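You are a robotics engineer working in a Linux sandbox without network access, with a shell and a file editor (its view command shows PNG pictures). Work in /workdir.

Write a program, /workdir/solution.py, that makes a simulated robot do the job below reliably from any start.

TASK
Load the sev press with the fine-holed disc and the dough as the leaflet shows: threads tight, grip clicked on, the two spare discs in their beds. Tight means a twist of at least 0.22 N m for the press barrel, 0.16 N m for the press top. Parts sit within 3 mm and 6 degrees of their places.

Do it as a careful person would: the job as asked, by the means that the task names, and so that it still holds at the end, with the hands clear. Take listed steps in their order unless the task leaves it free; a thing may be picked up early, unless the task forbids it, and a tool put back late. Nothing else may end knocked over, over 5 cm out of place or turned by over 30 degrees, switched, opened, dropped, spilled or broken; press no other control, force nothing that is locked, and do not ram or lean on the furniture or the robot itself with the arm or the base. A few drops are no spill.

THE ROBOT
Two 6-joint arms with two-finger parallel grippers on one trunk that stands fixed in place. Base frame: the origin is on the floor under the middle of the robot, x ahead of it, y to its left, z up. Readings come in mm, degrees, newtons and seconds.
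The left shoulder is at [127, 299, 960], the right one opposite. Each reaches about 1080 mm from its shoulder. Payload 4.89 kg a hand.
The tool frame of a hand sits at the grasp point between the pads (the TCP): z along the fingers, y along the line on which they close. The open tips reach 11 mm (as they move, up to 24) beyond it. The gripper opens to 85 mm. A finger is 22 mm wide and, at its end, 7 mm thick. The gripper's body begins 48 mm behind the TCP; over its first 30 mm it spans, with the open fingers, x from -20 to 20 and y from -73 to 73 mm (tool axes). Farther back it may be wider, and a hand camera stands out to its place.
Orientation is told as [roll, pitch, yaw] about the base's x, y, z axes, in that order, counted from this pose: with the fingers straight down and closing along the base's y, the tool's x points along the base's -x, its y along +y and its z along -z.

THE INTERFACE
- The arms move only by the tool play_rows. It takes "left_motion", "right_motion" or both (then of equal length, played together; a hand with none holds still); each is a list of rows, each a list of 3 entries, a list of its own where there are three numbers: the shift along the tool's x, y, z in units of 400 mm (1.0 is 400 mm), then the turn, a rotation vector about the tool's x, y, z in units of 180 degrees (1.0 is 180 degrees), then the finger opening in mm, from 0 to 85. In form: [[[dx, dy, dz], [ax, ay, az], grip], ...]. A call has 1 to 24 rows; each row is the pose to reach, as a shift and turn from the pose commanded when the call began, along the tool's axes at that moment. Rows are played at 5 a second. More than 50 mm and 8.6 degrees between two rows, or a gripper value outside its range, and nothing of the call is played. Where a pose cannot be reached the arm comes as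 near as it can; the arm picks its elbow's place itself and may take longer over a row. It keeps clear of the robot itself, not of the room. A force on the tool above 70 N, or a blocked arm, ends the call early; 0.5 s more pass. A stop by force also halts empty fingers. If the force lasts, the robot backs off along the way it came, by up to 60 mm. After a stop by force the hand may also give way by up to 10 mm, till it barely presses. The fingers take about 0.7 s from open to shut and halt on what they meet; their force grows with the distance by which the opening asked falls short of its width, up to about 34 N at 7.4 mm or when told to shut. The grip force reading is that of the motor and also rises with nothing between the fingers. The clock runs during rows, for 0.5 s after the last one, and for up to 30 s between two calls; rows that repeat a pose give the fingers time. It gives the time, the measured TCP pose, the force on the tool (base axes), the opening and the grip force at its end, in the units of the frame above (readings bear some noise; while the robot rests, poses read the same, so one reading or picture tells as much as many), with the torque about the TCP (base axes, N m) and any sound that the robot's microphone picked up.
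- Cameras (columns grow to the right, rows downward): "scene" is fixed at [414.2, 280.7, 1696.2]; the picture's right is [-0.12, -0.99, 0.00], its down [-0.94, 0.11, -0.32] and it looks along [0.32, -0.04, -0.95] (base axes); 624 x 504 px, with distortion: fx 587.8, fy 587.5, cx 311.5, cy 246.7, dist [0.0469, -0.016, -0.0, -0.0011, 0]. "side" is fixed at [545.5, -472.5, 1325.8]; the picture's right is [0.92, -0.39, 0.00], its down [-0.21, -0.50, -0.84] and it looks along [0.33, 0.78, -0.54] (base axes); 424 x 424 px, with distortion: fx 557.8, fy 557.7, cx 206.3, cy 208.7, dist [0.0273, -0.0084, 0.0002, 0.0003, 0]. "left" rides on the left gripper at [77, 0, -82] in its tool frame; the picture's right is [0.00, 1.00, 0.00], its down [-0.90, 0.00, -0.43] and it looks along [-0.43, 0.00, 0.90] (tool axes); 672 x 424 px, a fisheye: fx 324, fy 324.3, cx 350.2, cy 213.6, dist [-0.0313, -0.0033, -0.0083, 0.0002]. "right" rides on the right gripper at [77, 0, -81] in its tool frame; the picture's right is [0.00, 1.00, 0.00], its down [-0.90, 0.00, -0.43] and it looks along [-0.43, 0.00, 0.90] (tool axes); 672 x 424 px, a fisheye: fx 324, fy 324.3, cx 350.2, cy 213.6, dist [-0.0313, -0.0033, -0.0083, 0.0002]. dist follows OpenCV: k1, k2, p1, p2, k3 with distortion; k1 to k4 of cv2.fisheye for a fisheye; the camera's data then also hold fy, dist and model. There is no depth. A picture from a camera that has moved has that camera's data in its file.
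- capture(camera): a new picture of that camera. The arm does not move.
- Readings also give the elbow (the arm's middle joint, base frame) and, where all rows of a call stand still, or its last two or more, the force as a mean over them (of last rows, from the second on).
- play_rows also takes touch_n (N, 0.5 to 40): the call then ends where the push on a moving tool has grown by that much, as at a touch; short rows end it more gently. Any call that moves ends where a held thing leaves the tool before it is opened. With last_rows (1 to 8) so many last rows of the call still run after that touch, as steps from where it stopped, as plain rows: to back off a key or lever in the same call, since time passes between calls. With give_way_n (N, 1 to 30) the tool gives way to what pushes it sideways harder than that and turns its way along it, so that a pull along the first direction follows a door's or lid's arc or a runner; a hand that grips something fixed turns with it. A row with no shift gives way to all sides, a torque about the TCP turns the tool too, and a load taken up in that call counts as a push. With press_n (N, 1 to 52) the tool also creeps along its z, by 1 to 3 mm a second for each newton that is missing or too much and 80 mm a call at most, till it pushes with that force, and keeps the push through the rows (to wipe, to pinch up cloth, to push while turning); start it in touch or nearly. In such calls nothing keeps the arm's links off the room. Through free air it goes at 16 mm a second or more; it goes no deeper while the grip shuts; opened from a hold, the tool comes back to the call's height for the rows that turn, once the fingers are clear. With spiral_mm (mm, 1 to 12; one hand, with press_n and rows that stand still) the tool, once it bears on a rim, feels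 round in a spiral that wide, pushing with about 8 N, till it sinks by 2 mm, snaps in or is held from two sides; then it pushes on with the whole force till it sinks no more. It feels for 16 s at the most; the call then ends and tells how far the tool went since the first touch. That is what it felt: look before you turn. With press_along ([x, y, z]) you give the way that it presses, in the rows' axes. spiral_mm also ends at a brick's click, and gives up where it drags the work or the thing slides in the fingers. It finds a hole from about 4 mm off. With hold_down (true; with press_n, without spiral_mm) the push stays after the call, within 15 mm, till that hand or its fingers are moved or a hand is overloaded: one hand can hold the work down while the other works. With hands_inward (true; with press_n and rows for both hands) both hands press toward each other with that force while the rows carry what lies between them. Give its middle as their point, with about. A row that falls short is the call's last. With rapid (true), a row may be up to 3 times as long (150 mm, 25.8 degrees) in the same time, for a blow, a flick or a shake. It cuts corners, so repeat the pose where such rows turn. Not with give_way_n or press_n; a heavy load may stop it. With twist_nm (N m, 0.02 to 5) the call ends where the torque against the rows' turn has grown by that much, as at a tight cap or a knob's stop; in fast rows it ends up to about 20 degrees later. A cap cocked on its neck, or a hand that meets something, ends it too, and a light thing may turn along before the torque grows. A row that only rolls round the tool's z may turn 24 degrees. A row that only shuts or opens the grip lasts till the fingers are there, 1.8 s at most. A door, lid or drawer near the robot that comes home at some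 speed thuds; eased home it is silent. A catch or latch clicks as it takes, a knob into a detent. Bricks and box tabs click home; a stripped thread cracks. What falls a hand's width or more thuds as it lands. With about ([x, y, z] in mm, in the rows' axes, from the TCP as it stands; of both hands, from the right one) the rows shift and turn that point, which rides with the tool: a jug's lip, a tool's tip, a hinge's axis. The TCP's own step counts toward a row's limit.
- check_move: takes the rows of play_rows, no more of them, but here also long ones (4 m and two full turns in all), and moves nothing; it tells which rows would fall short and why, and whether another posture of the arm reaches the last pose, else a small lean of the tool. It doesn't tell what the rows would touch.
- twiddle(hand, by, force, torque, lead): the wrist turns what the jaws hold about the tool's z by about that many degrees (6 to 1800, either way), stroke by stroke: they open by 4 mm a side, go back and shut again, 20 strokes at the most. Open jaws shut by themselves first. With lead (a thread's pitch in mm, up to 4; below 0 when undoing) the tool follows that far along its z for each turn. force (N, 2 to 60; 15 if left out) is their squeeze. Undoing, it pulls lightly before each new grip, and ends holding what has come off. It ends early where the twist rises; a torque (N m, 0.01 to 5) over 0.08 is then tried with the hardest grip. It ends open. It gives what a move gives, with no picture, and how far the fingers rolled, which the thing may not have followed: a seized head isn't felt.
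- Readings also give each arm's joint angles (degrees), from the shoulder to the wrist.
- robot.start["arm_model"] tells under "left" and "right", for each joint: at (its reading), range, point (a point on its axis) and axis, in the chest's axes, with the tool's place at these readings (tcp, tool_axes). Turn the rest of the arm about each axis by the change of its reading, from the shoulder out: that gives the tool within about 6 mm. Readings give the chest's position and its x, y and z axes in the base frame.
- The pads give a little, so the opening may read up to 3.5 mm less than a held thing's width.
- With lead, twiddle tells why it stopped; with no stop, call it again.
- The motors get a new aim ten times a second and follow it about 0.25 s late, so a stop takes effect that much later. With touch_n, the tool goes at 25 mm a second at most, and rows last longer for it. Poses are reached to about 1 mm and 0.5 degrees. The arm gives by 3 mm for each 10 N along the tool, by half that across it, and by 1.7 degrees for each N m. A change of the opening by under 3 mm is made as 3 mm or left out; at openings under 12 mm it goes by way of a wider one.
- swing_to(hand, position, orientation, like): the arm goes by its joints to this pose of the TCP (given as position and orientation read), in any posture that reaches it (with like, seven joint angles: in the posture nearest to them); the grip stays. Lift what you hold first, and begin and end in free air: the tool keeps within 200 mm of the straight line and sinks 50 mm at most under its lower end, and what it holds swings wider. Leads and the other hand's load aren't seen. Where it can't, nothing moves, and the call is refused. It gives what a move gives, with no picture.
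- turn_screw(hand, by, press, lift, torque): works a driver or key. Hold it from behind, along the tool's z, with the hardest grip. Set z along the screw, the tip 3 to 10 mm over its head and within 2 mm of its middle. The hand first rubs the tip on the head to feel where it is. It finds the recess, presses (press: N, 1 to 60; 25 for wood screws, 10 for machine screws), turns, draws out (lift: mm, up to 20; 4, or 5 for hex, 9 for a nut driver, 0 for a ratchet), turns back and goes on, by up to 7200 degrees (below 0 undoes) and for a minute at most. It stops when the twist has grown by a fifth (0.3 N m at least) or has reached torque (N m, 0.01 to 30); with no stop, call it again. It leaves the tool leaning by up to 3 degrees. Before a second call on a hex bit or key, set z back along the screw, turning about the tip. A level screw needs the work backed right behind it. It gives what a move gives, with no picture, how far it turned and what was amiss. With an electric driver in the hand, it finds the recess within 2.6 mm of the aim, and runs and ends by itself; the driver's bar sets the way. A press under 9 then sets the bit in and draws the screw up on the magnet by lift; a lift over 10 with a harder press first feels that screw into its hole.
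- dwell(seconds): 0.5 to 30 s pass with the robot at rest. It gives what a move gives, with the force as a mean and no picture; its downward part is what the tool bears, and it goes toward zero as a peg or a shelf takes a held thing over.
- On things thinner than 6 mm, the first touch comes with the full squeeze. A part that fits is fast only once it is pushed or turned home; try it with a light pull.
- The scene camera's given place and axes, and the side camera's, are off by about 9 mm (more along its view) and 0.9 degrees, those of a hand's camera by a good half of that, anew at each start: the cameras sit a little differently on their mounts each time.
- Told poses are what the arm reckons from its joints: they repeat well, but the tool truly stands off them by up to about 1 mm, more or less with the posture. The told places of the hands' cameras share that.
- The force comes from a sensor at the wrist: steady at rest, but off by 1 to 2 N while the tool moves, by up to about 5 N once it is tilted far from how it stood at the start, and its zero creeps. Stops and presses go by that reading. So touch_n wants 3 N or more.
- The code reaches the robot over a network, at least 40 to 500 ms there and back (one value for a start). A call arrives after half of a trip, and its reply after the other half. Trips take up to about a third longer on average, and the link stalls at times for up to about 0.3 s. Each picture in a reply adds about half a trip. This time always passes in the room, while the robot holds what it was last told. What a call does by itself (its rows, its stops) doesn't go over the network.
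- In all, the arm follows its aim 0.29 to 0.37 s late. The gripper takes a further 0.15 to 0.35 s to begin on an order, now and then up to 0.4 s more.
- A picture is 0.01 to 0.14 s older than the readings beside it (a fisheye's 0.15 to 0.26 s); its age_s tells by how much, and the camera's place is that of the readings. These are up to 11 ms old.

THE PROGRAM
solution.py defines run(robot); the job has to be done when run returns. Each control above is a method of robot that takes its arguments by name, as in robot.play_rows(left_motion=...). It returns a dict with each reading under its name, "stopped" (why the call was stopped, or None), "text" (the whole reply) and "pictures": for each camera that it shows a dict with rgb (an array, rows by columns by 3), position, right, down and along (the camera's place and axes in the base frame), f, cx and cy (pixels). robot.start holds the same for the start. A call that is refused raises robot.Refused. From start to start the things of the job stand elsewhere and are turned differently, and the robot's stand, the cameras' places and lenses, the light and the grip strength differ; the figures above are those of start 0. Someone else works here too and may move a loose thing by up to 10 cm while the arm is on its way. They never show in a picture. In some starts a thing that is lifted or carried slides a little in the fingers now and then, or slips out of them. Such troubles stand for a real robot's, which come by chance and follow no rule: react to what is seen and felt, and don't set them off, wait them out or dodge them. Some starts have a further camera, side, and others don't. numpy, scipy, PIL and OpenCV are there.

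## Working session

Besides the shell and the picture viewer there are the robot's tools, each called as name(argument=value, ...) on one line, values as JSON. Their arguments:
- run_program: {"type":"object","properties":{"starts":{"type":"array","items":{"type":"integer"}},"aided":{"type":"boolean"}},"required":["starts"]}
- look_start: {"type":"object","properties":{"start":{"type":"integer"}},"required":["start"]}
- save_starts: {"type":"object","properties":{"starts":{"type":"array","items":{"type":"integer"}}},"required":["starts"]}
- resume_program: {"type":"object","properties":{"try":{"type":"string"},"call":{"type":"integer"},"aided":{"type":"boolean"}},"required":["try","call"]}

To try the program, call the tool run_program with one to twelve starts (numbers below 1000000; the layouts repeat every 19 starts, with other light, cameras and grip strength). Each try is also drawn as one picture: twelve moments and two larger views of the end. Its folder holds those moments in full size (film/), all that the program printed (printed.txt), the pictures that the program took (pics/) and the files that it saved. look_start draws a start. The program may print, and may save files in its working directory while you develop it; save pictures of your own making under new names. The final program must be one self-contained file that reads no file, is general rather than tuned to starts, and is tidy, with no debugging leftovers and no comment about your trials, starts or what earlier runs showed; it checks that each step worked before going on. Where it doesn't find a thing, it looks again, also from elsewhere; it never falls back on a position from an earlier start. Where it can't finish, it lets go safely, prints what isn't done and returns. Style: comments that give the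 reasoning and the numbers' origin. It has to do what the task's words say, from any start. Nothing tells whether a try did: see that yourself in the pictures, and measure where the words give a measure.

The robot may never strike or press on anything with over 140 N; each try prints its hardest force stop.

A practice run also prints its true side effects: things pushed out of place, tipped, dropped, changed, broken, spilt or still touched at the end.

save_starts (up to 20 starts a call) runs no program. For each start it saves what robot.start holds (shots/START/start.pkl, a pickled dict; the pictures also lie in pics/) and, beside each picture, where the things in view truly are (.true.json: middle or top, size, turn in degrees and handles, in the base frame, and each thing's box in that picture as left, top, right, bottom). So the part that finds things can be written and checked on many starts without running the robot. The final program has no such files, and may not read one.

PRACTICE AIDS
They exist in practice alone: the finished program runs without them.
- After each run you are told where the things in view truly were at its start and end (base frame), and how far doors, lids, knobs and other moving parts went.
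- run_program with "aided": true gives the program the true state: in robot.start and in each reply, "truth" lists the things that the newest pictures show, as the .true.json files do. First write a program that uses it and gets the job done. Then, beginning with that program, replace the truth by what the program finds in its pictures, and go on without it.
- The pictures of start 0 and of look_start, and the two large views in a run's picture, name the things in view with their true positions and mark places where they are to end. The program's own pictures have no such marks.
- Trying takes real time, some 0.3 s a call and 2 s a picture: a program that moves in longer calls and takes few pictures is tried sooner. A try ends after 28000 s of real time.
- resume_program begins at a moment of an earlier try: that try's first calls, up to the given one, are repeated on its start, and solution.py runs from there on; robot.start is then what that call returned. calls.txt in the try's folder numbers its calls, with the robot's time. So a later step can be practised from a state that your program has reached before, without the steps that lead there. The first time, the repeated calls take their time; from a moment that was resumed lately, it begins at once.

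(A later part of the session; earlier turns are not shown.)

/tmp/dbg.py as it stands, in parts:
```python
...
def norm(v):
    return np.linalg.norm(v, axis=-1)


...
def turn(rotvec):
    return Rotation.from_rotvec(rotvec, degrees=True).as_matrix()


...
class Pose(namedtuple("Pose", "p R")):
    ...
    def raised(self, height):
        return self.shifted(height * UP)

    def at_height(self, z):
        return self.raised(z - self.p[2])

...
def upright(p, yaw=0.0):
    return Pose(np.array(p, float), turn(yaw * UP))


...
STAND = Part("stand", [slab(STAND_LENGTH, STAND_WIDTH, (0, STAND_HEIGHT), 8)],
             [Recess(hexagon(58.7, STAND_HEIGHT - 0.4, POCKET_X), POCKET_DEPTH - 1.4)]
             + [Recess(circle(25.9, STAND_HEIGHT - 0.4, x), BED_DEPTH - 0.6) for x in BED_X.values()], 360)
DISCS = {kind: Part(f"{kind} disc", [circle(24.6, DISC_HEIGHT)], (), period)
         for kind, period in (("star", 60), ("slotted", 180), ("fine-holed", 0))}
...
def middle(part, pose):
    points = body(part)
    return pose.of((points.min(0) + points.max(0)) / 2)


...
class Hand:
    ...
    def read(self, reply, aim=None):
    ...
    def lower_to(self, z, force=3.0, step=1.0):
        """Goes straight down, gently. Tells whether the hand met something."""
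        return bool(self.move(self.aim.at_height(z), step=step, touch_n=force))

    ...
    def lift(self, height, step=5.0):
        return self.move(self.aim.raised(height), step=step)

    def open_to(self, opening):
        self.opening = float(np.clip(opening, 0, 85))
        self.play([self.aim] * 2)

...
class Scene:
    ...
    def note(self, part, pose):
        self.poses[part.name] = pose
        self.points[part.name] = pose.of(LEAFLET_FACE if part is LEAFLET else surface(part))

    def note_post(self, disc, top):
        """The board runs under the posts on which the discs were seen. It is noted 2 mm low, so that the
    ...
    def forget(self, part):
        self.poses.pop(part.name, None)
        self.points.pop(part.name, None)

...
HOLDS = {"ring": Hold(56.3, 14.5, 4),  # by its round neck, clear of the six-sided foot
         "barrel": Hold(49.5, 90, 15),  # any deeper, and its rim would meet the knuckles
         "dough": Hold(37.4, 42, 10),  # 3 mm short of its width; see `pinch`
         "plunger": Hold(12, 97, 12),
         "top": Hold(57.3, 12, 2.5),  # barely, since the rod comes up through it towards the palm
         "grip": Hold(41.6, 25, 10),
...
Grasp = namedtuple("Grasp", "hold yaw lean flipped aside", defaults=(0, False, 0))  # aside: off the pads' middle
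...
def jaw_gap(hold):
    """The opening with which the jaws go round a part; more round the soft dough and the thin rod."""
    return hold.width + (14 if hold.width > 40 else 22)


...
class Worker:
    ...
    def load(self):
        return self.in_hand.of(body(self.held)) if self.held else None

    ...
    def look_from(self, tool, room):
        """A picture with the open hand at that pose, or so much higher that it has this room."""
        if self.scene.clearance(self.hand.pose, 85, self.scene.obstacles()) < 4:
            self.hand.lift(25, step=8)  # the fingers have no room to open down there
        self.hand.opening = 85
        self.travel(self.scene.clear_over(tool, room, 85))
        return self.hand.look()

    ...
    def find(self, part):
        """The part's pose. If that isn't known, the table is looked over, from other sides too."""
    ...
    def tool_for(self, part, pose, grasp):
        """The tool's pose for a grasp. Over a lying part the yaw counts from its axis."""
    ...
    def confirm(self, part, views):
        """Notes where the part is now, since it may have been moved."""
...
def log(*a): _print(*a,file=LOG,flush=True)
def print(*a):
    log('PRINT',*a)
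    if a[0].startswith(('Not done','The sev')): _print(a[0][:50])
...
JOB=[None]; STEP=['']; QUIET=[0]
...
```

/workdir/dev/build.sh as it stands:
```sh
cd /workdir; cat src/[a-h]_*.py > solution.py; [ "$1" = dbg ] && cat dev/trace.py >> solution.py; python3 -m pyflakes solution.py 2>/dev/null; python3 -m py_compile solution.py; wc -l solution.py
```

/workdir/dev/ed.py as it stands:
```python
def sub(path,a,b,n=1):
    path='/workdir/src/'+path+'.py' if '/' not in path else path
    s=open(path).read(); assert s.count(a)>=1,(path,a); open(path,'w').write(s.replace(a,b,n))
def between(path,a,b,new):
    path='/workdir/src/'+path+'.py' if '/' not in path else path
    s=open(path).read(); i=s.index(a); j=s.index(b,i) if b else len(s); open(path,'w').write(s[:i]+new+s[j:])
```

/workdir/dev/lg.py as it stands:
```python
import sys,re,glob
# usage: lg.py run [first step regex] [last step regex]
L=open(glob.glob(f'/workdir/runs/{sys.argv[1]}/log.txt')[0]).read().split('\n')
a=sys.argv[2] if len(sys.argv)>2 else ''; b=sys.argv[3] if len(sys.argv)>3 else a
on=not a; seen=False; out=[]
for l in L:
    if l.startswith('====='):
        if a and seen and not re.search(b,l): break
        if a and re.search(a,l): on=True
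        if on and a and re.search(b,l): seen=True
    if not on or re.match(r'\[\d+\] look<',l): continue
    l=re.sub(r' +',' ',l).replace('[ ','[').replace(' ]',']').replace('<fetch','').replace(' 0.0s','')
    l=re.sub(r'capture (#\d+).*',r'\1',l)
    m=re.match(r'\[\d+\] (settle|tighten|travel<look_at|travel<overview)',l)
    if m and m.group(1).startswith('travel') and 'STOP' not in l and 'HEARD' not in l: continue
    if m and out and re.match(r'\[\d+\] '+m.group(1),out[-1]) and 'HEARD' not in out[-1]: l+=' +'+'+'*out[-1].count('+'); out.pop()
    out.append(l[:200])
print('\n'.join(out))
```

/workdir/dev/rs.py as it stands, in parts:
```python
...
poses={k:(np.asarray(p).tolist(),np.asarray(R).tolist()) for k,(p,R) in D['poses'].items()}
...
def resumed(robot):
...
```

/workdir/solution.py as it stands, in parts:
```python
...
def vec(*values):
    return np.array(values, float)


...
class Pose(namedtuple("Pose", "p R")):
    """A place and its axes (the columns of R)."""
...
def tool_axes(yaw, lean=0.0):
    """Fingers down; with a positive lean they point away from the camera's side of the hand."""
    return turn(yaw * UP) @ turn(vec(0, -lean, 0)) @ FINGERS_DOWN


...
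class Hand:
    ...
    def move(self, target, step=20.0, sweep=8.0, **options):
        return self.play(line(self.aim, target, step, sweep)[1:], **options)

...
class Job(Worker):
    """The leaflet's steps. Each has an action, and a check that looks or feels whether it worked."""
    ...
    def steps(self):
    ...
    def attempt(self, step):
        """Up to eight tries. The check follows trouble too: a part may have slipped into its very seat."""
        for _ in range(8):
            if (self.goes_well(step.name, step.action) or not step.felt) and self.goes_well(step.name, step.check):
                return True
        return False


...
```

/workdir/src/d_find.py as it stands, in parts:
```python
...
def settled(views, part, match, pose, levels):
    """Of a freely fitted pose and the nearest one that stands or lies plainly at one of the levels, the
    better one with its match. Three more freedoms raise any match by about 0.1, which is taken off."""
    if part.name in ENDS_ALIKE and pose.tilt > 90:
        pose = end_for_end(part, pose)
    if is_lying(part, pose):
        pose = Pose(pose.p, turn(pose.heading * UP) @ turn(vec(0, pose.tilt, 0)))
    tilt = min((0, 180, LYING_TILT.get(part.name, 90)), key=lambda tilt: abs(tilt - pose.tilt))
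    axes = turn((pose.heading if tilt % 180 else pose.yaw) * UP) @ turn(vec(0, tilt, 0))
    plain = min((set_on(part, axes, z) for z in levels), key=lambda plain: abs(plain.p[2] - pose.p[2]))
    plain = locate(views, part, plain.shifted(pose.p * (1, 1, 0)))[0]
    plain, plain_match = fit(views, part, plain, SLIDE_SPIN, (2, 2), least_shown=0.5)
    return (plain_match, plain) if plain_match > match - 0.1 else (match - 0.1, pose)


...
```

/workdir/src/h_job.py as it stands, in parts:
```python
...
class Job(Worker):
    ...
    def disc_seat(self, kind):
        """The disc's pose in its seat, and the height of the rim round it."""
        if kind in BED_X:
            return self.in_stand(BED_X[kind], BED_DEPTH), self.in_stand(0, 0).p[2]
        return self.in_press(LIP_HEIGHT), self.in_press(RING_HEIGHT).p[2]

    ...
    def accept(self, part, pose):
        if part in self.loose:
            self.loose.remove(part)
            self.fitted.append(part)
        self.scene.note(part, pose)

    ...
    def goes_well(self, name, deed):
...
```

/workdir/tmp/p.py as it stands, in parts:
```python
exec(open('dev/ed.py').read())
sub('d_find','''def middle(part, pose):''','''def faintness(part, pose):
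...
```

View /workdir/runs/085_start111/film.png

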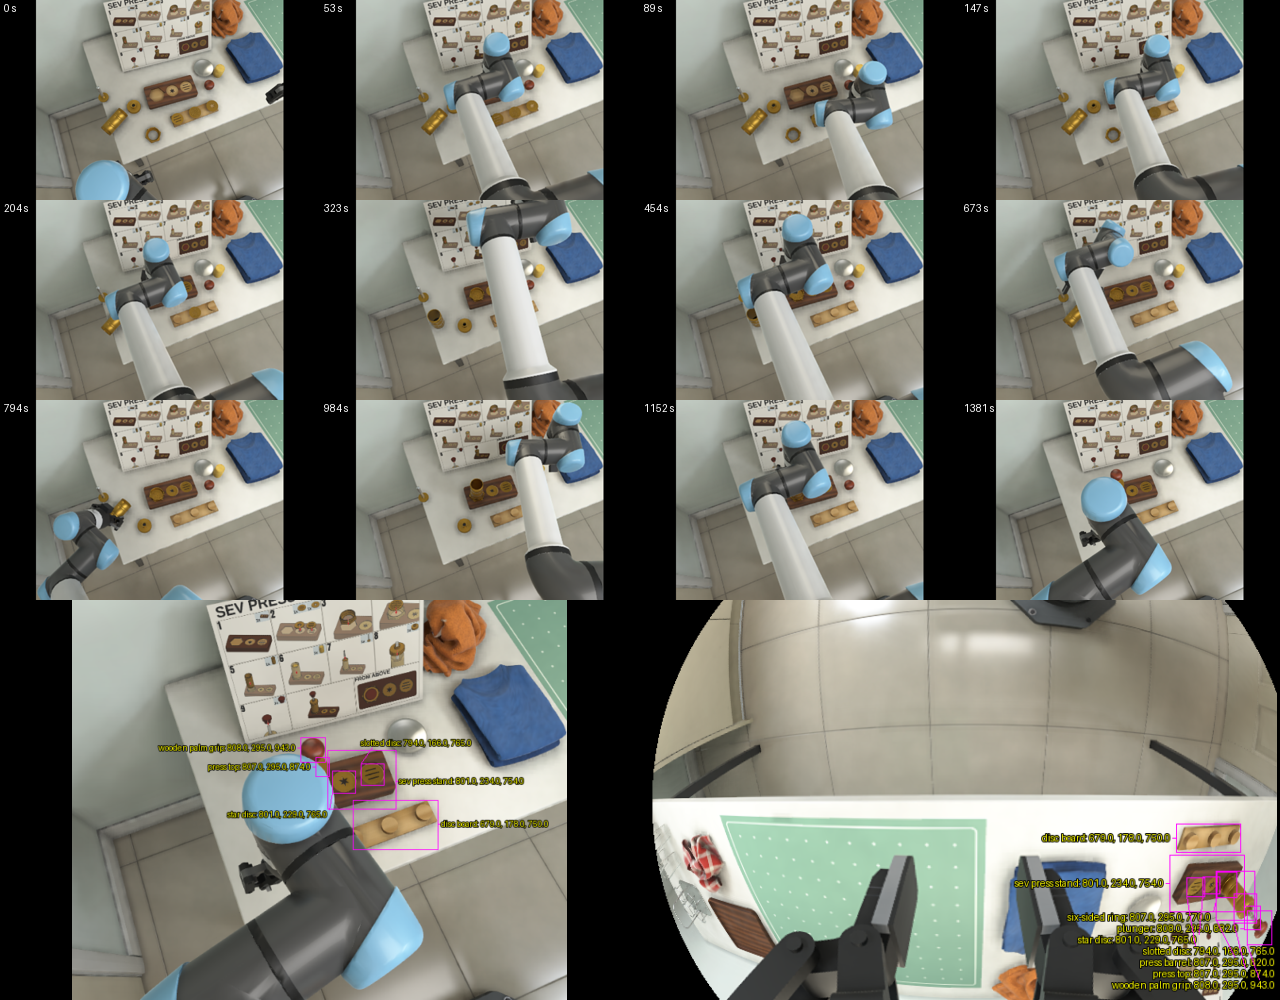

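run_program(starts=[112,113,114,115,116,117,118], aided=false)

```text
start 112: the program ran to its end; ended at 1057 s after 477 calls; force stops 0; side effects: none; picture: runs/086_start112/film.png
truly, at the start (base frame, mm): sev press stand middle [850.0, 221.0, 754.0], turned -90.0 degrees; six-sided ring middle [716.0, 338.0, 749.0], turned -56.0 degrees; fine-holed disc middle [747.0, 171.0, 761.0], turned -91.0 degrees; potato dough roll middle [740.0, 13.0, 770.0], turned -41.0 degrees; plunger middle [958.0, 138.0, 795.0], turned 86.0 degrees; star disc middle [745.0, 93.0, 761.0], turned -91.0 degrees; slotted disc middle [748.0, 249.0, 761.0], turned -91.0 degrees; press barrel middle [709.0, 462.0, 765.0], turned 90.0 degrees; press top middle [834.0, 414.0, 753.0], turned 165.0 degrees; wooden palm grip middle [677.0, 214.0, 759.0], turned 170.0 degrees; disc board middle [747.0, 171.0, 750.0], turned -91.0 degrees
truly, at the end (base frame, mm): sev press stand middle [850.0, 220.0, 754.0], turned -91.0 degrees; six-sided ring middle [850.0, 281.0, 770.0], turned -35.0 degrees; fine-holed disc middle [851.0, 281.0, 766.0], turned -86.0 degrees; potato dough roll middle [851.0, 280.0, 797.0], turned -23.0 degrees; plunger middle [851.0, 281.0, 882.0], turned 100.0 degrees; star disc middle [850.0, 213.0, 765.0], turned -150.0 degrees; slotted disc middle [850.0, 150.0, 765.0], turned -91.0 degrees; press barrel middle [850.0, 281.0, 820.0], turned 31.0 degrees; press top middle [850.0, 281.0, 874.0], turned 169.0 degrees; wooden palm grip middle [851.0, 281.0, 943.0], turned 179.0 degrees; disc board middle [747.0, 171.0, 750.0], turned -91.0 degrees
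The sev press is loaded.

start 113: the program ran to its end; ended at 1175 s after 575 calls; force stops 0; side effects: none; picture: runs/086_start113/film.png
truly, at the start (base frame, mm): sev press stand middle [891.0, 242.0, 754.0], turned -95.0 degrees; six-sided ring middle [1006.0, 395.0, 749.0], turned 57.0 degrees; fine-holed disc middle [774.0, 147.0, 761.0], turned -83.0 degrees; potato dough roll middle [886.0, 78.0, 770.0], turned 82.0 degrees; plunger middle [997.0, 236.0, 795.0], turned -174.0 degrees; star disc middle [783.0, 70.0, 761.0], turned -83.0 degrees; slotted disc middle [764.0, 225.0, 761.0], turned -83.0 degrees; press barrel middle [828.0, 482.0, 765.0], turned -50.0 degrees; press top middle [783.0, 366.0, 753.0], turned -104.0 degrees; wooden palm grip middle [859.0, -8.0, 759.0], turned -72.0 degrees; disc board middle [774.0, 147.0, 750.0], turned -83.0 degrees
truly, at the end (base frame, mm): sev press stand middle [891.0, 242.0, 754.0], turned -95.0 degrees; six-sided ring middle [896.0, 302.0, 770.0], turned 81.0 degrees; fine-holed disc middle [897.0, 301.0, 766.0], turned -155.0 degrees; potato dough roll middle [896.0, 304.0, 797.0], turned 38.0 degrees; plunger middle [897.0, 302.0, 882.0], turned -172.0 degrees; star disc middle [891.0, 235.0, 765.0], turned -98.0 degrees; slotted disc middle [885.0, 173.0, 765.0], turned -95.0 degrees; press barrel middle [896.0, 302.0, 820.0], turned 172.0 degrees; press top middle [896.0, 302.0, 874.0], turned -102.0 degrees; wooden palm grip middle [897.0, 302.0, 943.0], turned -27.0 degrees; disc board middle [774.0, 147.0, 750.0], turned -83.0 degrees
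fine-holed disc into the ring: the hand did not arrive (stopped in row 11 (left hand): the held thing left the tool; the commanded pose is now the measured one)
fine-holed disc into the ring: the fine-holed disc is not in its place
fine-holed disc into the ring: the jaws did not get hold of the fine-holed disc
fine-holed disc into the ring: the fine-holed disc is not in its place
fine-holed disc into the ring: the jaws did not get hold of the fine-holed disc
fine-holed disc into the ring: the fine-holed disc is not in its place
The sev press is loaded.

start 114: the program ran to its end; ended at 470 s after 235 calls; force stops 0; side effects: none; picture: runs/086_start114/film.png
truly, at the start (base frame, mm): sev press stand middle [847.0, 229.0, 754.0], turned -110.0 degrees; six-sided ring middle [711.0, 439.0, 749.0], turned 24.0 degrees; fine-holed disc middle [660.0, 249.0, 761.0], turned -98.0 degrees; potato dough roll middle [967.0, -14.0, 770.0], turned -101.0 degrees; plunger middle [907.0, 434.0, 795.0], turned 168.0 degrees; star disc middle [649.0, 172.0, 761.0], turned -98.0 degrees; slotted disc middle [671.0, 327.0, 761.0], turned -98.0 degrees; press barrel middle [627.0, 462.0, 765.0], turned -13.0 degrees; press top middle [811.0, 424.0, 753.0], turned 51.0 degrees; wooden palm grip middle [703.0, 8.0, 759.0], turned -36.0 degrees; disc board middle [660.0, 249.0, 750.0], turned -98.0 degrees; steel saucer middle [857.0, 50.0, 745.0], turned 180.0 degrees
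truly, at the end (base frame, mm): sev press stand middle [847.0, 229.0, 754.0], turned -110.0 degrees; six-sided ring middle [711.0, 439.0, 749.0], turned 24.0 degrees; fine-holed disc middle [660.0, 249.0, 761.0], turned -98.0 degrees; potato dough roll middle [967.0, -14.0, 770.0], turned -101.0 degrees; plunger middle [907.0, 434.0, 795.0], turned 168.0 degrees; star disc middle [845.0, 223.0, 765.0], turned -170.0 degrees; slotted disc middle [758.0, 256.0, 741.0], turned -104.0 degrees; press barrel middle [627.0, 462.0, 765.0], turned -13.0 degrees; press top middle [811.0, 424.0, 753.0], turned 51.0 degrees; wooden palm grip middle [703.0, 8.0, 759.0], turned -36.0 degrees; disc board middle [660.0, 249.0, 750.0], turned -98.0 degrees
slotted disc into its bed: the hand did not arrive (stopped in row 10 (left hand): the held thing left the tool; the commanded pose is now the measured one)
slotted disc into its bed: the slotted disc is not in its place
slotted disc into its bed: the jaws did not get hold of the slotted disc
slotted disc into its bed: the slotted disc is not in its place
slotted disc into its bed: the jaws did not get hold of the slotted disc
slotted disc into its bed: the slotted disc is not in its place
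slotted disc into its bed: the jaws did not get hold of the slotted disc
slotted disc into its bed: the slotted disc is not in its place
slotted disc into its bed: the jaws did not get hold of the slotted disc
slotted disc into its bed: the slotted disc is not in its place
slotted disc into its bed: the jaws did not get hold of the slotted disc
slotted disc into its bed: the slotted disc is not in its place
slotted disc into its bed: the jaws did not get hold of the slotted disc
slotted disc into its bed: the slotted disc is not in its place
slotted disc into its bed: the jaws did not get hold of the slotted disc
slotted disc into its bed: the slotted disc is not in its place
Not done: slotted disc into its bed; ring into the stand; fine-holed disc into the ring; barrel into the ring; barrel screwed tight; dough into the barrel; plunger into the barrel; plunger down onto the dough; top over the rod; top screwed tight; grip onto the rod; grip clicked on; stand back in its place

start 115: the program ran to its end; ended at 1029 s after 475 calls; force stops 0; side effects: none; picture: runs/086_start115/film.png
truly, at the start (base frame, mm): sev press stand middle [831.0, 295.0, 754.0], turned -91.0 degrees; six-sided ring middle [684.0, 351.0, 749.0], turned -124.0 degrees; fine-holed disc middle [694.0, 161.0, 761.0], turned -90.0 degrees; potato dough roll middle [763.0, 103.0, 770.0], turned 13.0 degrees; plunger middle [928.0, 373.0, 795.0], turned -52.0 degrees; star disc middle [694.0, 83.0, 761.0], turned -90.0 degrees; slotted disc middle [694.0, 239.0, 761.0], turned -90.0 degrees; press barrel middle [788.0, 496.0, 765.0], turned -9.0 degrees; press top middle [896.0, 483.0, 753.0], turned 111.0 degrees; wooden palm grip middle [615.0, 108.0, 759.0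], turned 126.0 degrees; folded blue t-shirt middle [825.0, -128.0, 771.0], turned -89.0 degrees; disc board middle [694.0, 161.0, 750.0], turned -90.0 degrees; folded blue t-shirt middle [823.0, -125.0, 750.0], turned -91.0 degrees; steel saucer middle [857.0, 100.0, 745.0], turned 180.0 degrees
truly, at the end (base frame, mm): sev press stand middle [831.0, 295.0, 754.0], turned -91.0 degrees; six-sided ring middle [832.0, 356.0, 770.0], turned -155.0 degrees; fine-holed disc middle [832.0, 357.0, 766.0], turned 5.0 degrees; potato dough roll middle [833.0, 357.0, 797.0], turned 15.0 degrees; plunger middle [833.0, 356.0, 882.0], turned -47.0 degrees; star disc middle [830.0, 288.0, 765.0], turned -91.0 degrees; slotted disc middle [829.0, 226.0, 765.0], turned -91.0 degrees; press barrel middle [832.0, 356.0, 820.0], turned -149.0 degrees; press top middle [832.0, 356.0, 874.0], turned 115.0 degrees; wooden palm grip middle [833.0, 356.0, 943.0], turned 134.0 degrees; disc board middle [694.0, 161.0, 750.0], turned -90.0 degrees
The sev press is loaded.

start 116: the program ran to its end; ended at 883 s after 465 calls; force stops 0; side effects: none; picture: runs/086_start116/film.png
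truly, at the start (base frame, mm): sev press stand middle [831.0, 284.0, 754.0], turned -73.0 degrees; six-sided ring middle [693.0, 368.0, 749.0], turned 1.0 degrees; fine-holed disc middle [693.0, 203.0, 761.0], turned -79.0 degrees; potato dough roll middle [891.0, 128.0, 770.0], turned -94.0 degrees; plunger middle [872.0, 476.0, 795.0], turned 61.0 degrees; star disc middle [708.0, 127.0, 761.0], turned -79.0 degrees; slotted disc middle [678.0, 280.0, 761.0], turned -79.0 degrees; press barrel middle [668.0, 486.0, 765.0], turned 109.0 degrees; press top middle [783.0, 461.0, 753.0], turned -30.0 degrees; wooden palm grip middle [717.0, -7.0, 759.0], turned -122.0 degrees; disc board middle [693.0, 203.0, 750.0], turned -79.0 degrees; steel saucer middle [857.0, 50.0, 745.0], turned 180.0 degrees; folded blue t-shirt middle [825.0, -178.0, 771.0], turned -89.0 degrees
truly, at the end (base frame, mm): sev press stand middle [832.0, 284.0, 754.0], turned -73.0 degrees; six-sided ring middle [814.0, 342.0, 770.0], turned 43.0 degrees; fine-holed disc middle [814.0, 341.0, 766.0], turned -75.0 degrees; potato dough roll middle [814.0, 342.0, 797.0], turned -65.0 degrees; plunger middle [814.0, 342.0, 882.0], turned 65.0 degrees; star disc middle [833.0, 277.0, 765.0], turned -16.0 degrees; slotted disc middle [852.0, 218.0, 765.0], turned -72.0 degrees; press barrel middle [814.0, 342.0, 820.0], turned -36.0 degrees; press top middle [814.0, 342.0, 874.0], turned 3.0 degrees; wooden palm grip middle [814.0, 342.0, 943.0], turned -73.0 degrees; disc board middle [693.0, 203.0, 750.0], turned -79.0 degrees
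The sev press is loaded.

start 117: the program ran to its end; ended at 965 s after 436 calls; force stops 0; side effects: none; picture: runs/086_start117/film.png
truly, at the start (base frame, mm): sev press stand middle [834.0, 268.0, 754.0], turned 123.0 degrees; six-sided ring middle [661.0, 347.0, 749.0], turned -37.0 degrees; fine-holed disc middle [692.0, 185.0, 761.0], turned -90.0 degrees; potato dough roll middle [622.0, 165.0, 770.0], turned 66.0 degrees; plunger middle [909.0, 440.0, 795.0], turned 72.0 degrees; star disc middle [692.0, 107.0, 761.0], turned -90.0 degrees; slotted disc middle [692.0, 263.0, 761.0], turned -90.0 degrees; press barrel middle [716.0, 479.0, 765.0], turned -107.0 degrees; press top middle [836.0, 464.0, 753.0], turned -92.0 degrees; wooden palm grip middle [739.0, -2.0, 759.0], turned 75.0 degrees; disc board middle [692.0, 185.0, 750.0], turned -90.0 degrees; folded blue t-shirt middle [825.0, -178.0, 771.0], turned -89.0 degrees; folded blue t-shirt middle [823.0, -175.0, 750.0], turned -91.0 degrees; steel saucer middle [857.0, 50.0, 745.0], turned 180.0 degrees
truly, at the end (base frame, mm): sev press stand middle [834.0, 268.0, 754.0], turned 122.0 degrees; six-sided ring middle [866.0, 216.0, 770.0], turned -61.0 degrees; fine-holed disc middle [867.0, 216.0, 766.0], turned -98.0 degrees; potato dough roll middle [866.0, 218.0, 797.0], turned 75.0 degrees; plunger middle [867.0, 216.0, 882.0], turned 72.0 degrees; star disc middle [830.0, 274.0, 765.0], turned 3.0 degrees; slotted disc middle [798.0, 325.0, 765.0], turned -57.0 degrees; press barrel middle [866.0, 216.0, 820.0], turned 171.0 degrees; press top middle [866.0, 216.0, 874.0], turned -94.0 degrees; wooden palm grip middle [867.0, 216.0, 943.0], turned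 79.0 degrees; disc board middle [692.0, 185.0, 750.0], turned -90.0 degrees
The sev press is loaded.

start 118: the program ran to its end; ended at 1176 s after 638 calls; force stops 0; side effects: none; picture: runs/086_start118/film.png
truly, at the start (base frame, mm): sev press stand middle [853.0, 237.0, 754.0], turned -120.0 degrees; six-sided ring middle [649.0, 323.0, 749.0], turned 63.0 degrees; fine-holed disc middle [672.0, 158.0, 761.0], turned -74.0 degrees; potato dough roll middle [930.0, 70.0, 770.0], turned -12.0 degrees; plunger middle [942.0, 477.0, 795.0], turned -158.0 degrees; star disc middle [694.0, 83.0, 761.0], turned -74.0 degrees; slotted disc middle [651.0, 233.0, 761.0], turned -74.0 degrees; press barrel middle [647.0, 455.0, 765.0], turned -133.0 degrees; press top middle [763.0, 449.0, 753.0], turned 0.0 degrees; wooden palm grip middle [744.0, -22.0, 759.0], turned 95.0 degrees; disc board middle [672.0, 158.0, 750.0], turned -74.0 degrees; folded blue t-shirt middle [825.0, -178.0, 771.0], turned -89.0 degrees; folded blue t-shirt middle [823.0, -175.0, 750.0], turned -91.0 degrees; steel saucer middle [857.0, 50.0, 745.0], turned 180.0 degrees
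truly, at the end (base frame, mm): sev press stand middle [853.0, 237.0, 754.0], turned -120.0 degrees; six-sided ring middle [884.0, 289.0, 770.0], turned 56.0 degrees; fine-holed disc middle [884.0, 290.0, 766.0], turned -8.0 degrees; potato dough roll middle [885.0, 291.0, 797.0], turned -34.0 degrees; plunger middle [884.0, 289.0, 882.0], turned -162.0 degrees; star disc middle [849.0, 231.0, 765.0], turned 0.0 degrees; slotted disc middle [818.0, 177.0, 765.0], turned -117.0 degrees; press barrel middle [884.0, 289.0, 820.0], turned -14.0 degrees; press top middle [884.0, 289.0, 874.0], turned -4.0 degrees; wooden palm grip middle [884.0, 289.0, 943.0], turned 170.0 degrees; disc board middle [672.0, 158.0, 750.0], turned -74.0 degrees
dough into the barrel: the dough has slipped out
dough into the barrel: the dough is not in its place
dough into the barrel: the jaws did not get hold of the dough
dough into the barrel: the dough is not in its place
dough into the barrel: the jaws did not get hold of the dough
dough into the barrel: the dough is not in its place
dough into the barrel: the jaws did not get hold of the dough
dough into the barrel: the dough is not in its place
top over the rod: the hand did not arrive (stopped in row 5 (left hand): the held thing left the tool; the commanded pose is now the measured one)
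top over the rod: the top is not in its place
The sev press is loaded.
```

```bash
cd /workdir && sh dev/build.sh dbg && cat >> solution.py <<'E'
def _run(robot):
    job=Job(robot); JOB[0]=job
    job.right.move(Pose(vec(480, -330, 1080), tool_axes(0)), step=40)
    for s in job.steps()[:3]: job.attempt(s)
E
awk '$1>=80 && $1<=135 {printf "%s %s %s; ", $1,$2,substr($4,1,1)}' runs/086_start114/calls.txt
```

```text
1941 solution.py
80 158.6 p; 81 160.1 p; 82 162.8 p; 83 164.7 p; 84 167.2 p; 85 168.3 p; 86 168.6 c; 87 170.7 p; 88 173.2 p; 89 175.3 p; 90 178.4 p; 91 180.1 p; 92 185.8 p; 93 187.5 p; 94 188.6 p; 95 188.9 c; 96 192.9 p; 97 194.0 p; 98 194.3 c; 99 197.6 p; 100 198.7 p; 101 199.0 c; 102 202.8 p; 103 203.9 p; 104 204.2 c; 105 217.3 p; 106 218.4 p; 107 219.5 p; 108 219.8 c; 109 223.6 p; 110 224.7 p; 111 225.0 c; 112 230.9 p; 113 232.0 p; 114 232.3 c; 115 237.9 p; 116 239.0 p; 117 239.3 c; 118 241.2 p; 119 243.1 p; 120 245.2 p; 121 246.3 p; 122 248.2 p; 123 250.5 p; 124 253.8 p; 125 254.9 p; 126 255.2 c; 127 257.3 p; 128 259.4 p; 129 261.5 p; 130 264.9 p; 131 266.6 p; 132 270.4 p; 133 271.4 p; 134 271.7 c; 135 273.7 p; 
```

run_program(starts=[114], aided=true)

```text
start 114: the program ran to its end; ended at 280 s after 145 calls; force stops 0; side effects: none; picture: runs/087_start114/film.png
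truly, at the start (base frame, mm): sev press stand middle [847.0, 229.0, 754.0], turned -110.0 degrees; six-sided ring middle [711.0, 439.0, 749.0], turned 24.0 degrees; fine-holed disc middle [660.0, 249.0, 761.0], turned -98.0 degrees; potato dough roll middle [967.0, -14.0, 770.0], turned -101.0 degrees; plunger middle [907.0, 434.0, 795.0], turned 168.0 degrees; star disc middle [649.0, 172.0, 761.0], turned -98.0 degrees; slotted disc middle [671.0, 327.0, 761.0], turned -98.0 degrees; press barrel middle [627.0, 462.0, 765.0], turned -13.0 degrees; press top middle [811.0, 424.0, 753.0], turned 51.0 degrees; wooden palm grip middle [703.0, 8.0, 759.0], turned -36.0 degrees; disc board middle [660.0, 249.0, 750.0], turned -98.0 degrees; steel saucer middle [857.0, 50.0, 745.0], turned 180.0 degrees
truly, at the end (base frame, mm): sev press stand middle [874.0, 297.0, 754.0], turned -110.0 degrees; six-sided ring middle [711.0, 439.0, 749.0], turned 24.0 degrees; fine-holed disc middle [660.0, 249.0, 761.0], turned -98.0 degrees; potato dough roll middle [967.0, -14.0, 770.0], turned -101.0 degrees; plunger middle [907.0, 434.0, 795.0], turned 168.0 degrees; star disc middle [872.0, 291.0, 765.0], turned -111.0 degrees; slotted disc middle [851.0, 232.0, 765.0], turned -113.0 degrees; press barrel middle [627.0, 462.0, 765.0], turned -13.0 degrees; press top middle [811.0, 424.0, 753.0], turned 51.0 degrees; wooden palm grip middle [703.0, 8.0, 759.0], turned -36.0 degrees; steel saucer middle [857.0, 50.0, 745.0], turned 180.0 degrees; sev press leaflet middle [1060.0, 244.0, 873.0], turned -91.0 degrees; disc board middle [660.0, 249.0, 750.0], turned -98.0 degrees; folded blue t-shirt middle [823.0, -175.0, 750.0], turned -91.0 degrees; folded blue t-shirt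 middle [825.0, -178.0, 771.0], turned -89.0 degrees
```

```bash
cd /workdir && python3 dev/lg.py "087*" "slotted" | grep -v "> fit\|^ [a-z-]* *[a-z]* <\|travel<look\|\] #" | cut -c1-150 | head -50
```

```text
===== slotted disc into its bed t=231
 > plan slotted disc [93] [2] 22 [2] -> (G(0,0,0,0) <[851.1 232.3 769.8] y70.5 t0.0>) 0.1s
 > locate [1] slotted disc <[670.1 326.6 759.8] y83.0 t0.0> -> (<[670.7 326.4 759.8] y83.0 t0.0> 0.92)
 > read_disc <[670.7 326.4 759.8] y83.0 t0.0> -> (slotted disc <[670.7 326.4 759.8] y82.0 t0.0> 0.82) 0.1s
[121] take [670.7 326.8 804.3] [-0.3 -0.1 -0.1] F [0.6 -0.2 -0.4] T 0.01 w 63.3 0.0 
[122] take [670.5 326.7 782.9] [-0.3 -0.1 -0.1] F [0.3 0. -0.1] T 0.02 w 63.3 0.1 
[123] lower_to<take [670.9 326.6 775.1] [-0.3 -0.1 -0.1] F [0.4 0. 0.1] T 0.01 w 63.3 0.0 
[124] take [670.3 326.4 779.] [0.2 0. -0.1] F [0.2 0.4 -0.6] T 0.01 w 63.3 0.0 
[125] open_to<grip [670.2 326.2 779.2] [0.2 0. -0.2] F [0.7 0.4 2.2] T 0.0 w 48.5 26.9 
[126] lift<take [671. 326.4 790.9] [0.2 0. -0.2] F [0.5 -0.2 -0.9] T 0.0 w 48.5 27.6 
[127] travel<carry [851.3 232.2 810.4] [-0.1 0.1 -11.8] F [0.5 -0.1 -0.7] T 0.01 w 48.5 27.4 
 TRUE slotted disc [852.0, 232.0, 792.0] -110.0 0 [791.0, 794.0]
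 > locate [1] stand <[873.9 296.4 739.8] y-109.5 t0.0> -> (<[874.4 296.9 739.8] y-109.6 t0.0> 0.83)
[130] lay_disc<goes_well [850.3 231.9 794.2] [-0.1 0.1 -11.8] F [0.6 -0.4 -0.1] T 0.02 w 48.5 26.9 
[132] settle<lay_disc [850.9 232.1 789.9] [0.4 0.3 -11.8] F [0.2 0.2 -0.5] T 0.01 w 48.5 27.3  +
[133] open_to<release [850.9 232.1 790.] [0.4 0.3 -11.8] F [0.2 0.3 -0.2] T 0.01 w 52.5 0.1 
[134] lift<lay_disc [850.9 232.2 799.7] [0.4 0.3 -11.8] F [0. 0.1 -1.1] T 0.0 w 52.5 0.0 
 TRUE slotted disc [851.0, 232.0, 765.0] -113.0 0 [764.0, 766.0]
 > locate [1] stand <[873.9 296.4 739.8] y-109.5 t0.0> -> (<[874.4 297.3 739.8] y-109.6 t0.0> 0.89)
[138] travel<feel_top [851.3 232.3 822.8] [0. 0. 0.2] F [0.1 0. -0.1] T 0.02 w 85.1 0.1 
[139] open_to<feel_top [851.3 232.3 822.7] [0. 0. 0.2] F [0.3 -0.1 -0.2] T 0.03 w 0.0 21.8 
[140] feel_top<check_disc [851.4 231.9 796.7] [0. 0. 0.2] F [0.1 0. -0.2] T 0.02 w 0.0 22.1 
[141] lower_to<feel_top [851.3 232. 790.6] [0. 0. 0.2] F [0.6 -0.2 0.7] T 0.02 w 0.0 17.7 touch
 > feel_top [851.1 232.3 766.2] -> 0.00
[142] lift<check_disc [851.1 232.4 815.8] [0. 0. 0.2] F [0.2 0. -0.8] T -0.01 w 0.0 22.0 
 > locate [1] slotted disc <[851.1 232.3 763.8] y-109.5 t0.0> 2 -> (<[851.1 232. 763.8] y-109.5 t0.0> 1.00)
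 > read_disc <[851.1 232. 763.8] y-109.5 t0.0> -> (slotted disc <[851.1 232. 763.8] y-112.5 t0.0> 0.92) 0.1s
```

```bash
cd /workdir && python3 - <<'E'
import pickle
for d in pickle.load(open('runs/087_start114/D.pkl','rb'))[8:24]: print(d['n'],d['step'][:10],d['poses'].get('stand',[None])[0],end='; ')
E
cat > dev/x114.py <<'E'
def _run(robot):
    job,steps=resumed(robot)
    job.scene.note(STAND,upright((846.6,228.6,job.scene.table),-109.6))
    for k in DISCS.values(): job.scene.note_post(k,job.scene.poses[k.name].p)
    job.accept(DISCS['star'],job.disc_seat('star')[0])
    d=DISCS['slotted']; job.scene.forget(d); job.let_go_at[d.name]=vec(758,256,790)
    for _ in range(3):
        if job.goes_well('x',steps[0].action): break
E
```

```text
28 finding th [846.88343055 228.2338999  740.14238514]; 31 finding th [846.88343055 228.2338999  740.14238514]; 39 star disc  [846.81776817 227.81377097 739.81063368]; 48 star disc  [846.81776817 227.81377097 739.81063368]; 51 star disc  [846.81776817 227.81377097 739.81063368]; 58 star disc  [846.81776817 227.81377097 739.81063368]; 61 star disc  [846.81776817 227.81377097 739.81063368]; 64 star disc  [846.81776817 227.81377097 739.81063368]; 67 star disc  [846.81776817 227.81377097 739.81063368]; 70 star disc  [874.14437078 296.96331985 739.81063368]; 73 star disc  [874.14437078 296.96331985 739.81063368]; 77 star disc  [874.14437078 296.96331985 739.81063368]; 80 star disc  [873.89476506 296.42076171 739.81063368]; 88 star disc  [873.89476506 296.42076171 739.81063368]; 97 star disc  [873.89476506 296.42076171 739.81063368]; 109 star disc  [873.89476506 296.42076171 739.81063368]; 
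```

```bash
cd /workdir && sed -i '/note(STAND/d' dev/x114.py && python3 dev/rs.py 087_start114 39 "slotted" x114
```

```text
1941 solution.py
```

resume_program(try="086_start114", call=104, aided=true)

```text
start 114: the program ran to its end; ended at 302 s after 49 calls; force stops 0; side effects: none; picture: runs/088_start114/film.png
truly, at the start (base frame, mm): sev press stand middle [847.0, 229.0, 754.0], turned -110.0 degrees; six-sided ring middle [711.0, 439.0, 749.0], turned 24.0 degrees; fine-holed disc middle [660.0, 249.0, 761.0], turned -98.0 degrees; potato dough roll middle [967.0, -14.0, 770.0], turned -101.0 degrees; plunger middle [907.0, 434.0, 795.0], turned 168.0 degrees; star disc middle [649.0, 172.0, 761.0], turned -98.0 degrees; slotted disc middle [671.0, 327.0, 761.0], turned -98.0 degrees; press barrel middle [627.0, 462.0, 765.0], turned -13.0 degrees; press top middle [811.0, 424.0, 753.0], turned 51.0 degrees; wooden palm grip middle [703.0, 8.0, 759.0], turned -36.0 degrees; disc board middle [660.0, 249.0, 750.0], turned -98.0 degrees; steel saucer middle [857.0, 50.0, 745.0], turned 180.0 degrees
truly, at the end (base frame, mm): sev press stand middle [847.0, 229.0, 754.0], turned -110.0 degrees; six-sided ring middle [711.0, 439.0, 749.0], turned 24.0 degrees; fine-holed disc middle [660.0, 249.0, 761.0], turned -98.0 degrees; potato dough roll middle [967.0, -14.0, 770.0], turned -101.0 degrees; plunger middle [907.0, 434.0, 795.0], turned 168.0 degrees; star disc middle [845.0, 223.0, 765.0], turned -170.0 degrees; slotted disc middle [752.0, 241.0, 741.0], turned -107.0 degrees; press barrel middle [627.0, 462.0, 765.0], turned -13.0 degrees; press top middle [811.0, 424.0, 753.0], turned 51.0 degrees; wooden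 palm grip middle [703.0, 8.0, 759.0], turned -36.0 degrees; disc board middle [660.0, 249.0, 750.0], turned -98.0 degrees; steel saucer middle [857.0, 50.0, 745.0], turned 180.0 degrees; sev press leaflet middle [1060.0, 244.0, 873.0], turned -91.0 degrees; folded blue t-shirt middle [823.0, -175.0, 750.0], turned -91.0 degrees; folded blue t-shirt middle [825.0, -178.0, 771.0], turned -89.0 degrees
```

```bash
cd /workdir && python3 dev/lg.py "088*" | grep -v "> fit\|^ [a-z-]* *[a-z]* <\|travel<look\|\] #\|read_disc" | cut -c1-150 | head -48
```

```text
 > locate [4] stand <[846.8 227.8 739.8] y-110.1 t0.0> -> (<[847.3 228.7 739.8] y-110.1 t0.0> 0.98) 0.1s
 > update [4] [8] -> grip 1.00 dough 0.99 top 0.98 slotted 0.94 barrel 0.92 plunger 0.90 fine-ho 0.90 ring 0.85 6.2s
 strays [array([748.2, 241.8, 753.9]), array([986.1, -101.9, 751.9]), array([929.9, -5.8, 844.5]), array([1067.1, -78.3, 756.1])]
 > look_closely slotted disc [751.9 241. 742.2] -> (0.81 <[752. 240.6 739.3] y-107.2 t2.1>) 1.7s
 > plan slotted disc [93] [2] 22 [2] -> (G(-20,0,0,0) <[823.4 164. 769.8] y-110.1 t0.0>) 0.1s
 > locate [1] slotted disc <[752. 240.6 739.3] y-107.2 t2.1> -> (<[751.9 240.8 739.3] y-107.2 t2.1> 1.00)
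[26] take [751.2 240.7 784.2] [0.6 -2. -19.9] F [0.6 0. -0.5] T 0.02 w 62.9 0.0 
[27] take [751.3 240.8 764.] [0.6 -2. -19.9] F [0.1 0. -0.1] T 0.02 w 62.9 0.1 
[28] lower_to<take [751.6 240.9 758.9] [0.6 -2. -19.9] F [0.1 0.1 0.6] T 0.01 w 63.3 0.5 touch
[29] take [750.5 240.3 760.1] [1. -1.7 -20.4] F [0.6 -0.2 -0.7] T 0.01 w 62.9 0.1 
[30] open_to<grip [751.1 239.6 764.9] [0.6 -1.8 -20.4] F [-1.2 -1. 9.] T -0.02 w 40.7 2.5 
[31] open_to<grip [751.1 239.7 764.3] [0.4 -1.8 -20.4] F [0.4 0.3 -0.4] T 0.0 w 63.3 0.0 
PRINT x: the jaws did not get hold of the slotted disc
 > plan slotted disc [93] [2] 22 [2] -> (G(-20,0,0,0) <[823.4 164. 769.8] y-110.1 t0.0>) 0.1s
 > locate [1] slotted disc <[751.9 240.8 739.3] y-101.2 t2.1> -> (<[751.9 240. 739.3] y-101.2 t2.1> 1.00)
[35] take [750.7 239.8 780.3] [0.7 -2.2 -19.9] F [0.4 0. -0.7] T 0.01 w 63.3 0.0 
[36] take [751. 239.6 763.5] [0.7 -2.2 -19.9] F [0. -0.3 -0.2] T 0.03 w 63.3 0.2 
[37] lower_to<take [750.9 239.9 759.1] [0.7 -2.2 -19.9] F [0.3 -0.2 0.8] T 0.02 w 63.3 0.0 touch
[38] take [751.7 240. 760.4] [1.1 -1.9 -20.] F [0. -0.1 -0.5] T 0.02 w 63.3 0.1 
[39] open_to<grip [752.1 239.7 765.8] [0.6 -2.1 -19.9] F [1.1 -1.3 8.4] T 0.03 w 34.4 1.5 
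[40] open_to<grip [751.9 239.9 765.4] [0.6 -1.9 -19.9] F [0.2 -0.1 -1.2] T 0.01 w 62.9 0.1 
PRINT x: the jaws did not get hold of the slotted disc
 > plan slotted disc [93] [2] 22 [2] -> (G(-20,0,0,0) <[823.4 164. 769.8] y-110.1 t0.0>) 0.1s
 > locate [1] slotted disc <[751.9 240. 739.3] y-113.2 t2.1> -> (<[752.2 242.3 739.3] y-113.2 t2.1> 1.00)
[44] take [751.3 242.7 779.5] [0.9 -2.3 -20.4] F [0.2 -0.1 -0.5] T 0.02 w 62.9 0.0 
[45] take [751.3 242.7 763.8] [0.9 -2.3 -20.4] F [0.7 -0.1 -0.2] T 0.03 w 62.9 0.1 
[46] lower_to<take [751.6 242.9 759.4] [0.9 -2.3 -20.4] F [0.4 -0.6 0.1] T 0.03 w 62.9 0.4 touch
[47] take [751.5 241.6 760.2] [0.6 -1.9 -19.9] F [-0.1 0.2 -0.8] T 0.02 w 62.9 0.1 
[48] open_to<grip [751.9 240.8 765.1] [0.3 -2. -19.9] F [0.7 -2.3 8.] T 0.01 w 40.7 2.1 
[49] open_to<grip [751.8 240.8 765.3] [0.2 -2. -19.9] F [0.9 0.2 -0.9] T 0.01 w 63.3 0.0 
PRINT x: the jaws did not get hold of the slotted disc
```

```bash
cd /workdir && python3 - <<'E'
exec(open('dev/ed.py').read())
sub('d_find','''    better one with its match. Three more freedoms raise any match by about 0.1, which is taken off."""''',
'''    better one with its match. Three more freedoms raise any match by about 0.1, which is taken off.
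    Where the two agree to within what a free fit errs, the part is taken to rest plainly."""''')
sub('d_find','''    return (plain_match, plain) if plain_match > match - 0.1 else (match - 0.1, pose)''',
'''    agree = abs(tilt - pose.tilt) < 3.5 and norm(middle(part, plain) - middle(part, pose)) < 2
    return max(plain_match, match - 0.1), plain if agree or plain_match > match - 0.1 else pose''')
E
cat > dev/x114.py <<'E'
def _run(robot):
    job,steps=resumed(robot); hand=job.hand
    for k in DISCS.values(): job.scene.note_post(k,job.scene.poses[k.name].p)
    job.accept(DISCS['star'],job.disc_seat('star')[0])
    d=DISCS['slotted']; job.scene.forget(d); job.let_go_at[d.name]=vec(758,256,790)
    pose=job.find(d); g=Grasp(HOLDS[d.name],-20)
    for rep in range(4):
      for roll in (0,1):
        for up in (1.6,0.5,-0.5):
            hover=job.tool_for(d,job.scene.poses[d.name],g)
            pose=job.confirm(d,[job.look_from(hover.at_height(job.scene.table+45),8)])
            tool=job.tool_for(d,pose,g); tool=Pose(tool.p,tool.R@turn(vec(roll*(1 if rep%2 else -1),0,0)))
            hand.opening=jaw_gap(g.hold); hand.move(tool.at_height(hand.pose.p[2]),step=2)
            hand.move(tool.raised(4),step=5,touch_n=5); hand.lower_to(tool.p[2]-4); z=hand.pose.p[2]
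            hand.move(tool.at_height(z+up)); z1=hand.pose.p[2]
            hand.open_to(g.hold.width-9); w,f,z2=hand.width,hand.force[2],hand.pose.p[2]
            held=None
            if abs(w-48.8)<3.5:
                a=hand.aim; hand.lift(5); held=hand.width; hand.move(a.raised(2))
            hand.open_to(63)
            log('EXP roll',roll,'up',up,'touch %.1f then %.1f shut %.1f'%(z,z1,z2),'w',w,'F',f,'held',held)
E
python3 dev/rs.py 087_start114 39 "slotted" x114
```

```text
1943 solution.py
```

resume_program(try="086_start114", call=104, aided=true)

```text
start 114: the program ran to its end; ended at 663 s after 273 calls; force stops 0; side effects: none; picture: runs/089_start114/film.png
truly, at the start (base frame, mm): sev press stand middle [847.0, 229.0, 754.0], turned -110.0 degrees; six-sided ring middle [711.0, 439.0, 749.0], turned 24.0 degrees; fine-holed disc middle [660.0, 249.0, 761.0], turned -98.0 degrees; potato dough roll middle [967.0, -14.0, 770.0], turned -101.0 degrees; plunger middle [907.0, 434.0, 795.0], turned 168.0 degrees; star disc middle [649.0, 172.0, 761.0], turned -98.0 degrees; slotted disc middle [671.0, 327.0, 761.0], turned -98.0 degrees; press barrel middle [627.0, 462.0, 765.0], turned -13.0 degrees; press top middle [811.0, 424.0, 753.0], turned 51.0 degrees; wooden palm grip middle [703.0, 8.0, 759.0], turned -36.0 degrees; disc board middle [660.0, 249.0, 750.0], turned -98.0 degrees; steel saucer middle [857.0, 50.0, 745.0], turned 180.0 degrees
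truly, at the end (base frame, mm): sev press stand middle [847.0, 229.0, 754.0], turned -110.0 degrees; six-sided ring middle [711.0, 439.0, 749.0], turned 24.0 degrees; fine-holed disc middle [660.0, 249.0, 761.0], turned -98.0 degrees; potato dough roll middle [967.0, -14.0, 770.0], turned -101.0 degrees; plunger middle [907.0, 434.0, 795.0], turned 168.0 degrees; star disc middle [845.0, 223.0, 765.0], turned -170.0 degrees; slotted disc middle [773.0, 279.0, 741.0], turned -99.0 degrees; press barrel middle [627.0, 462.0, 765.0], turned -13.0 degrees; press top middle [811.0, 424.0, 753.0], turned 51.0 degrees; wooden palm grip middle [703.0, 8.0, 759.0], turned -36.0 degrees; disc board middle [660.0, 249.0, 750.0], turned -98.0 degrees; steel saucer middle [857.0, 50.0, 745.0], turned 180.0 degrees; sev press leaflet middle [1060.0, 244.0, 873.0], turned -91.0 degrees
```

```bash
cd /workdir && grep "look_closely d\|Trouble" runs/089*/log.txt | cut -c1-150; grep EXP runs/089*/log.txt | sort -k3,3 -k5,5
```

```text
EXP roll 0 up -0.5 touch 758.2 then 758.2 shut 761.5 w 48.1 F 8.9 held 48.1
EXP roll 0 up -0.5 touch 758.2 then 758.3 shut 761.6 w 48.1 F 9.2 held 48.1
EXP roll 0 up -0.5 touch 758.3 then 758.3 shut 761.6 w 48.1 F 8.7 held 48.1
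EXP roll 0 up -0.5 touch 758.3 then 758.3 shut 761.8 w 48.8 F 8.1 held 48.8
EXP roll 0 up 0.5 touch 758.2 then 758.3 shut 761.5 w 48.1 F 6.5 held 48.1
EXP roll 0 up 0.5 touch 758.2 then 758.4 shut 761.6 w 48.1 F 6.7 held 48.1
EXP roll 0 up 0.5 touch 758.3 then 758.3 shut 761.6 w 48.1 F 6.2 held 48.1
EXP roll 0 up 0.5 touch 758.4 then 758.6 shut 761.8 w 48.8 F 6.0 held 48.8
EXP roll 0 up 1.6 touch 758.3 then 759.1 shut 761.6 w 48.1 F 4.5 held 37.4
EXP roll 0 up 1.6 touch 758.3 then 760.2 shut 761.8 w 48.5 F 3.5 held 48.5
EXP roll 0 up 1.6 touch 758.4 then 759.8 shut 761.7 w 48.1 F 4.4 held 38.5
EXP roll 0 up 1.6 touch 758.6 then 759.4 shut 761.6 w 48.8 F 3.2 held 48.8
EXP roll 1 up -0.5 touch 758.6 then 758.8 shut 762.0 w 48.1 F 8.4 held 48.1
EXP roll 1 up -0.5 touch 758.7 then 758.7 shut 764.2 w 40.7 F 4.1 held None
EXP roll 1 up -0.5 touch 758.7 then 758.9 shut 762.1 w 48.1 F 8.2 held 48.1
EXP roll 1 up -0.5 touch 758.9 then 758.6 shut 764.7 w 37.7 F 12.9 held None
EXP roll 1 up 0.5 touch 758.6 then 758.7 shut 765.0 w 37.7 F 11.4 held None
EXP roll 1 up 0.5 touch 758.7 then 759.0 shut 764.1 w 41.4 F 11.9 held None
EXP roll 1 up 0.5 touch 759.0 then 759.1 shut 762.1 w 48.1 F 5.1 held 40.0
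EXP roll 1 up 0.5 touch 759.1 then 758.9 shut 764.7 w 39.6 F 2.2 held None
EXP roll 1 up 1.6 touch 758.5 then 759.7 shut 762.3 w 47.7 F 4.2 held 36.6
EXP roll 1 up 1.6 touch 758.8 then 759.9 shut 764.7 w 39.6 F 1.2 held None
EXP roll 1 up 1.6 touch 758.9 then 758.9 shut 762.1 w 48.1 F 4.8 held 48.1
EXP roll 1 up 1.6 touch 759.1 then 760.1 shut 764.3 w 40.3 F 7.6 held None
```

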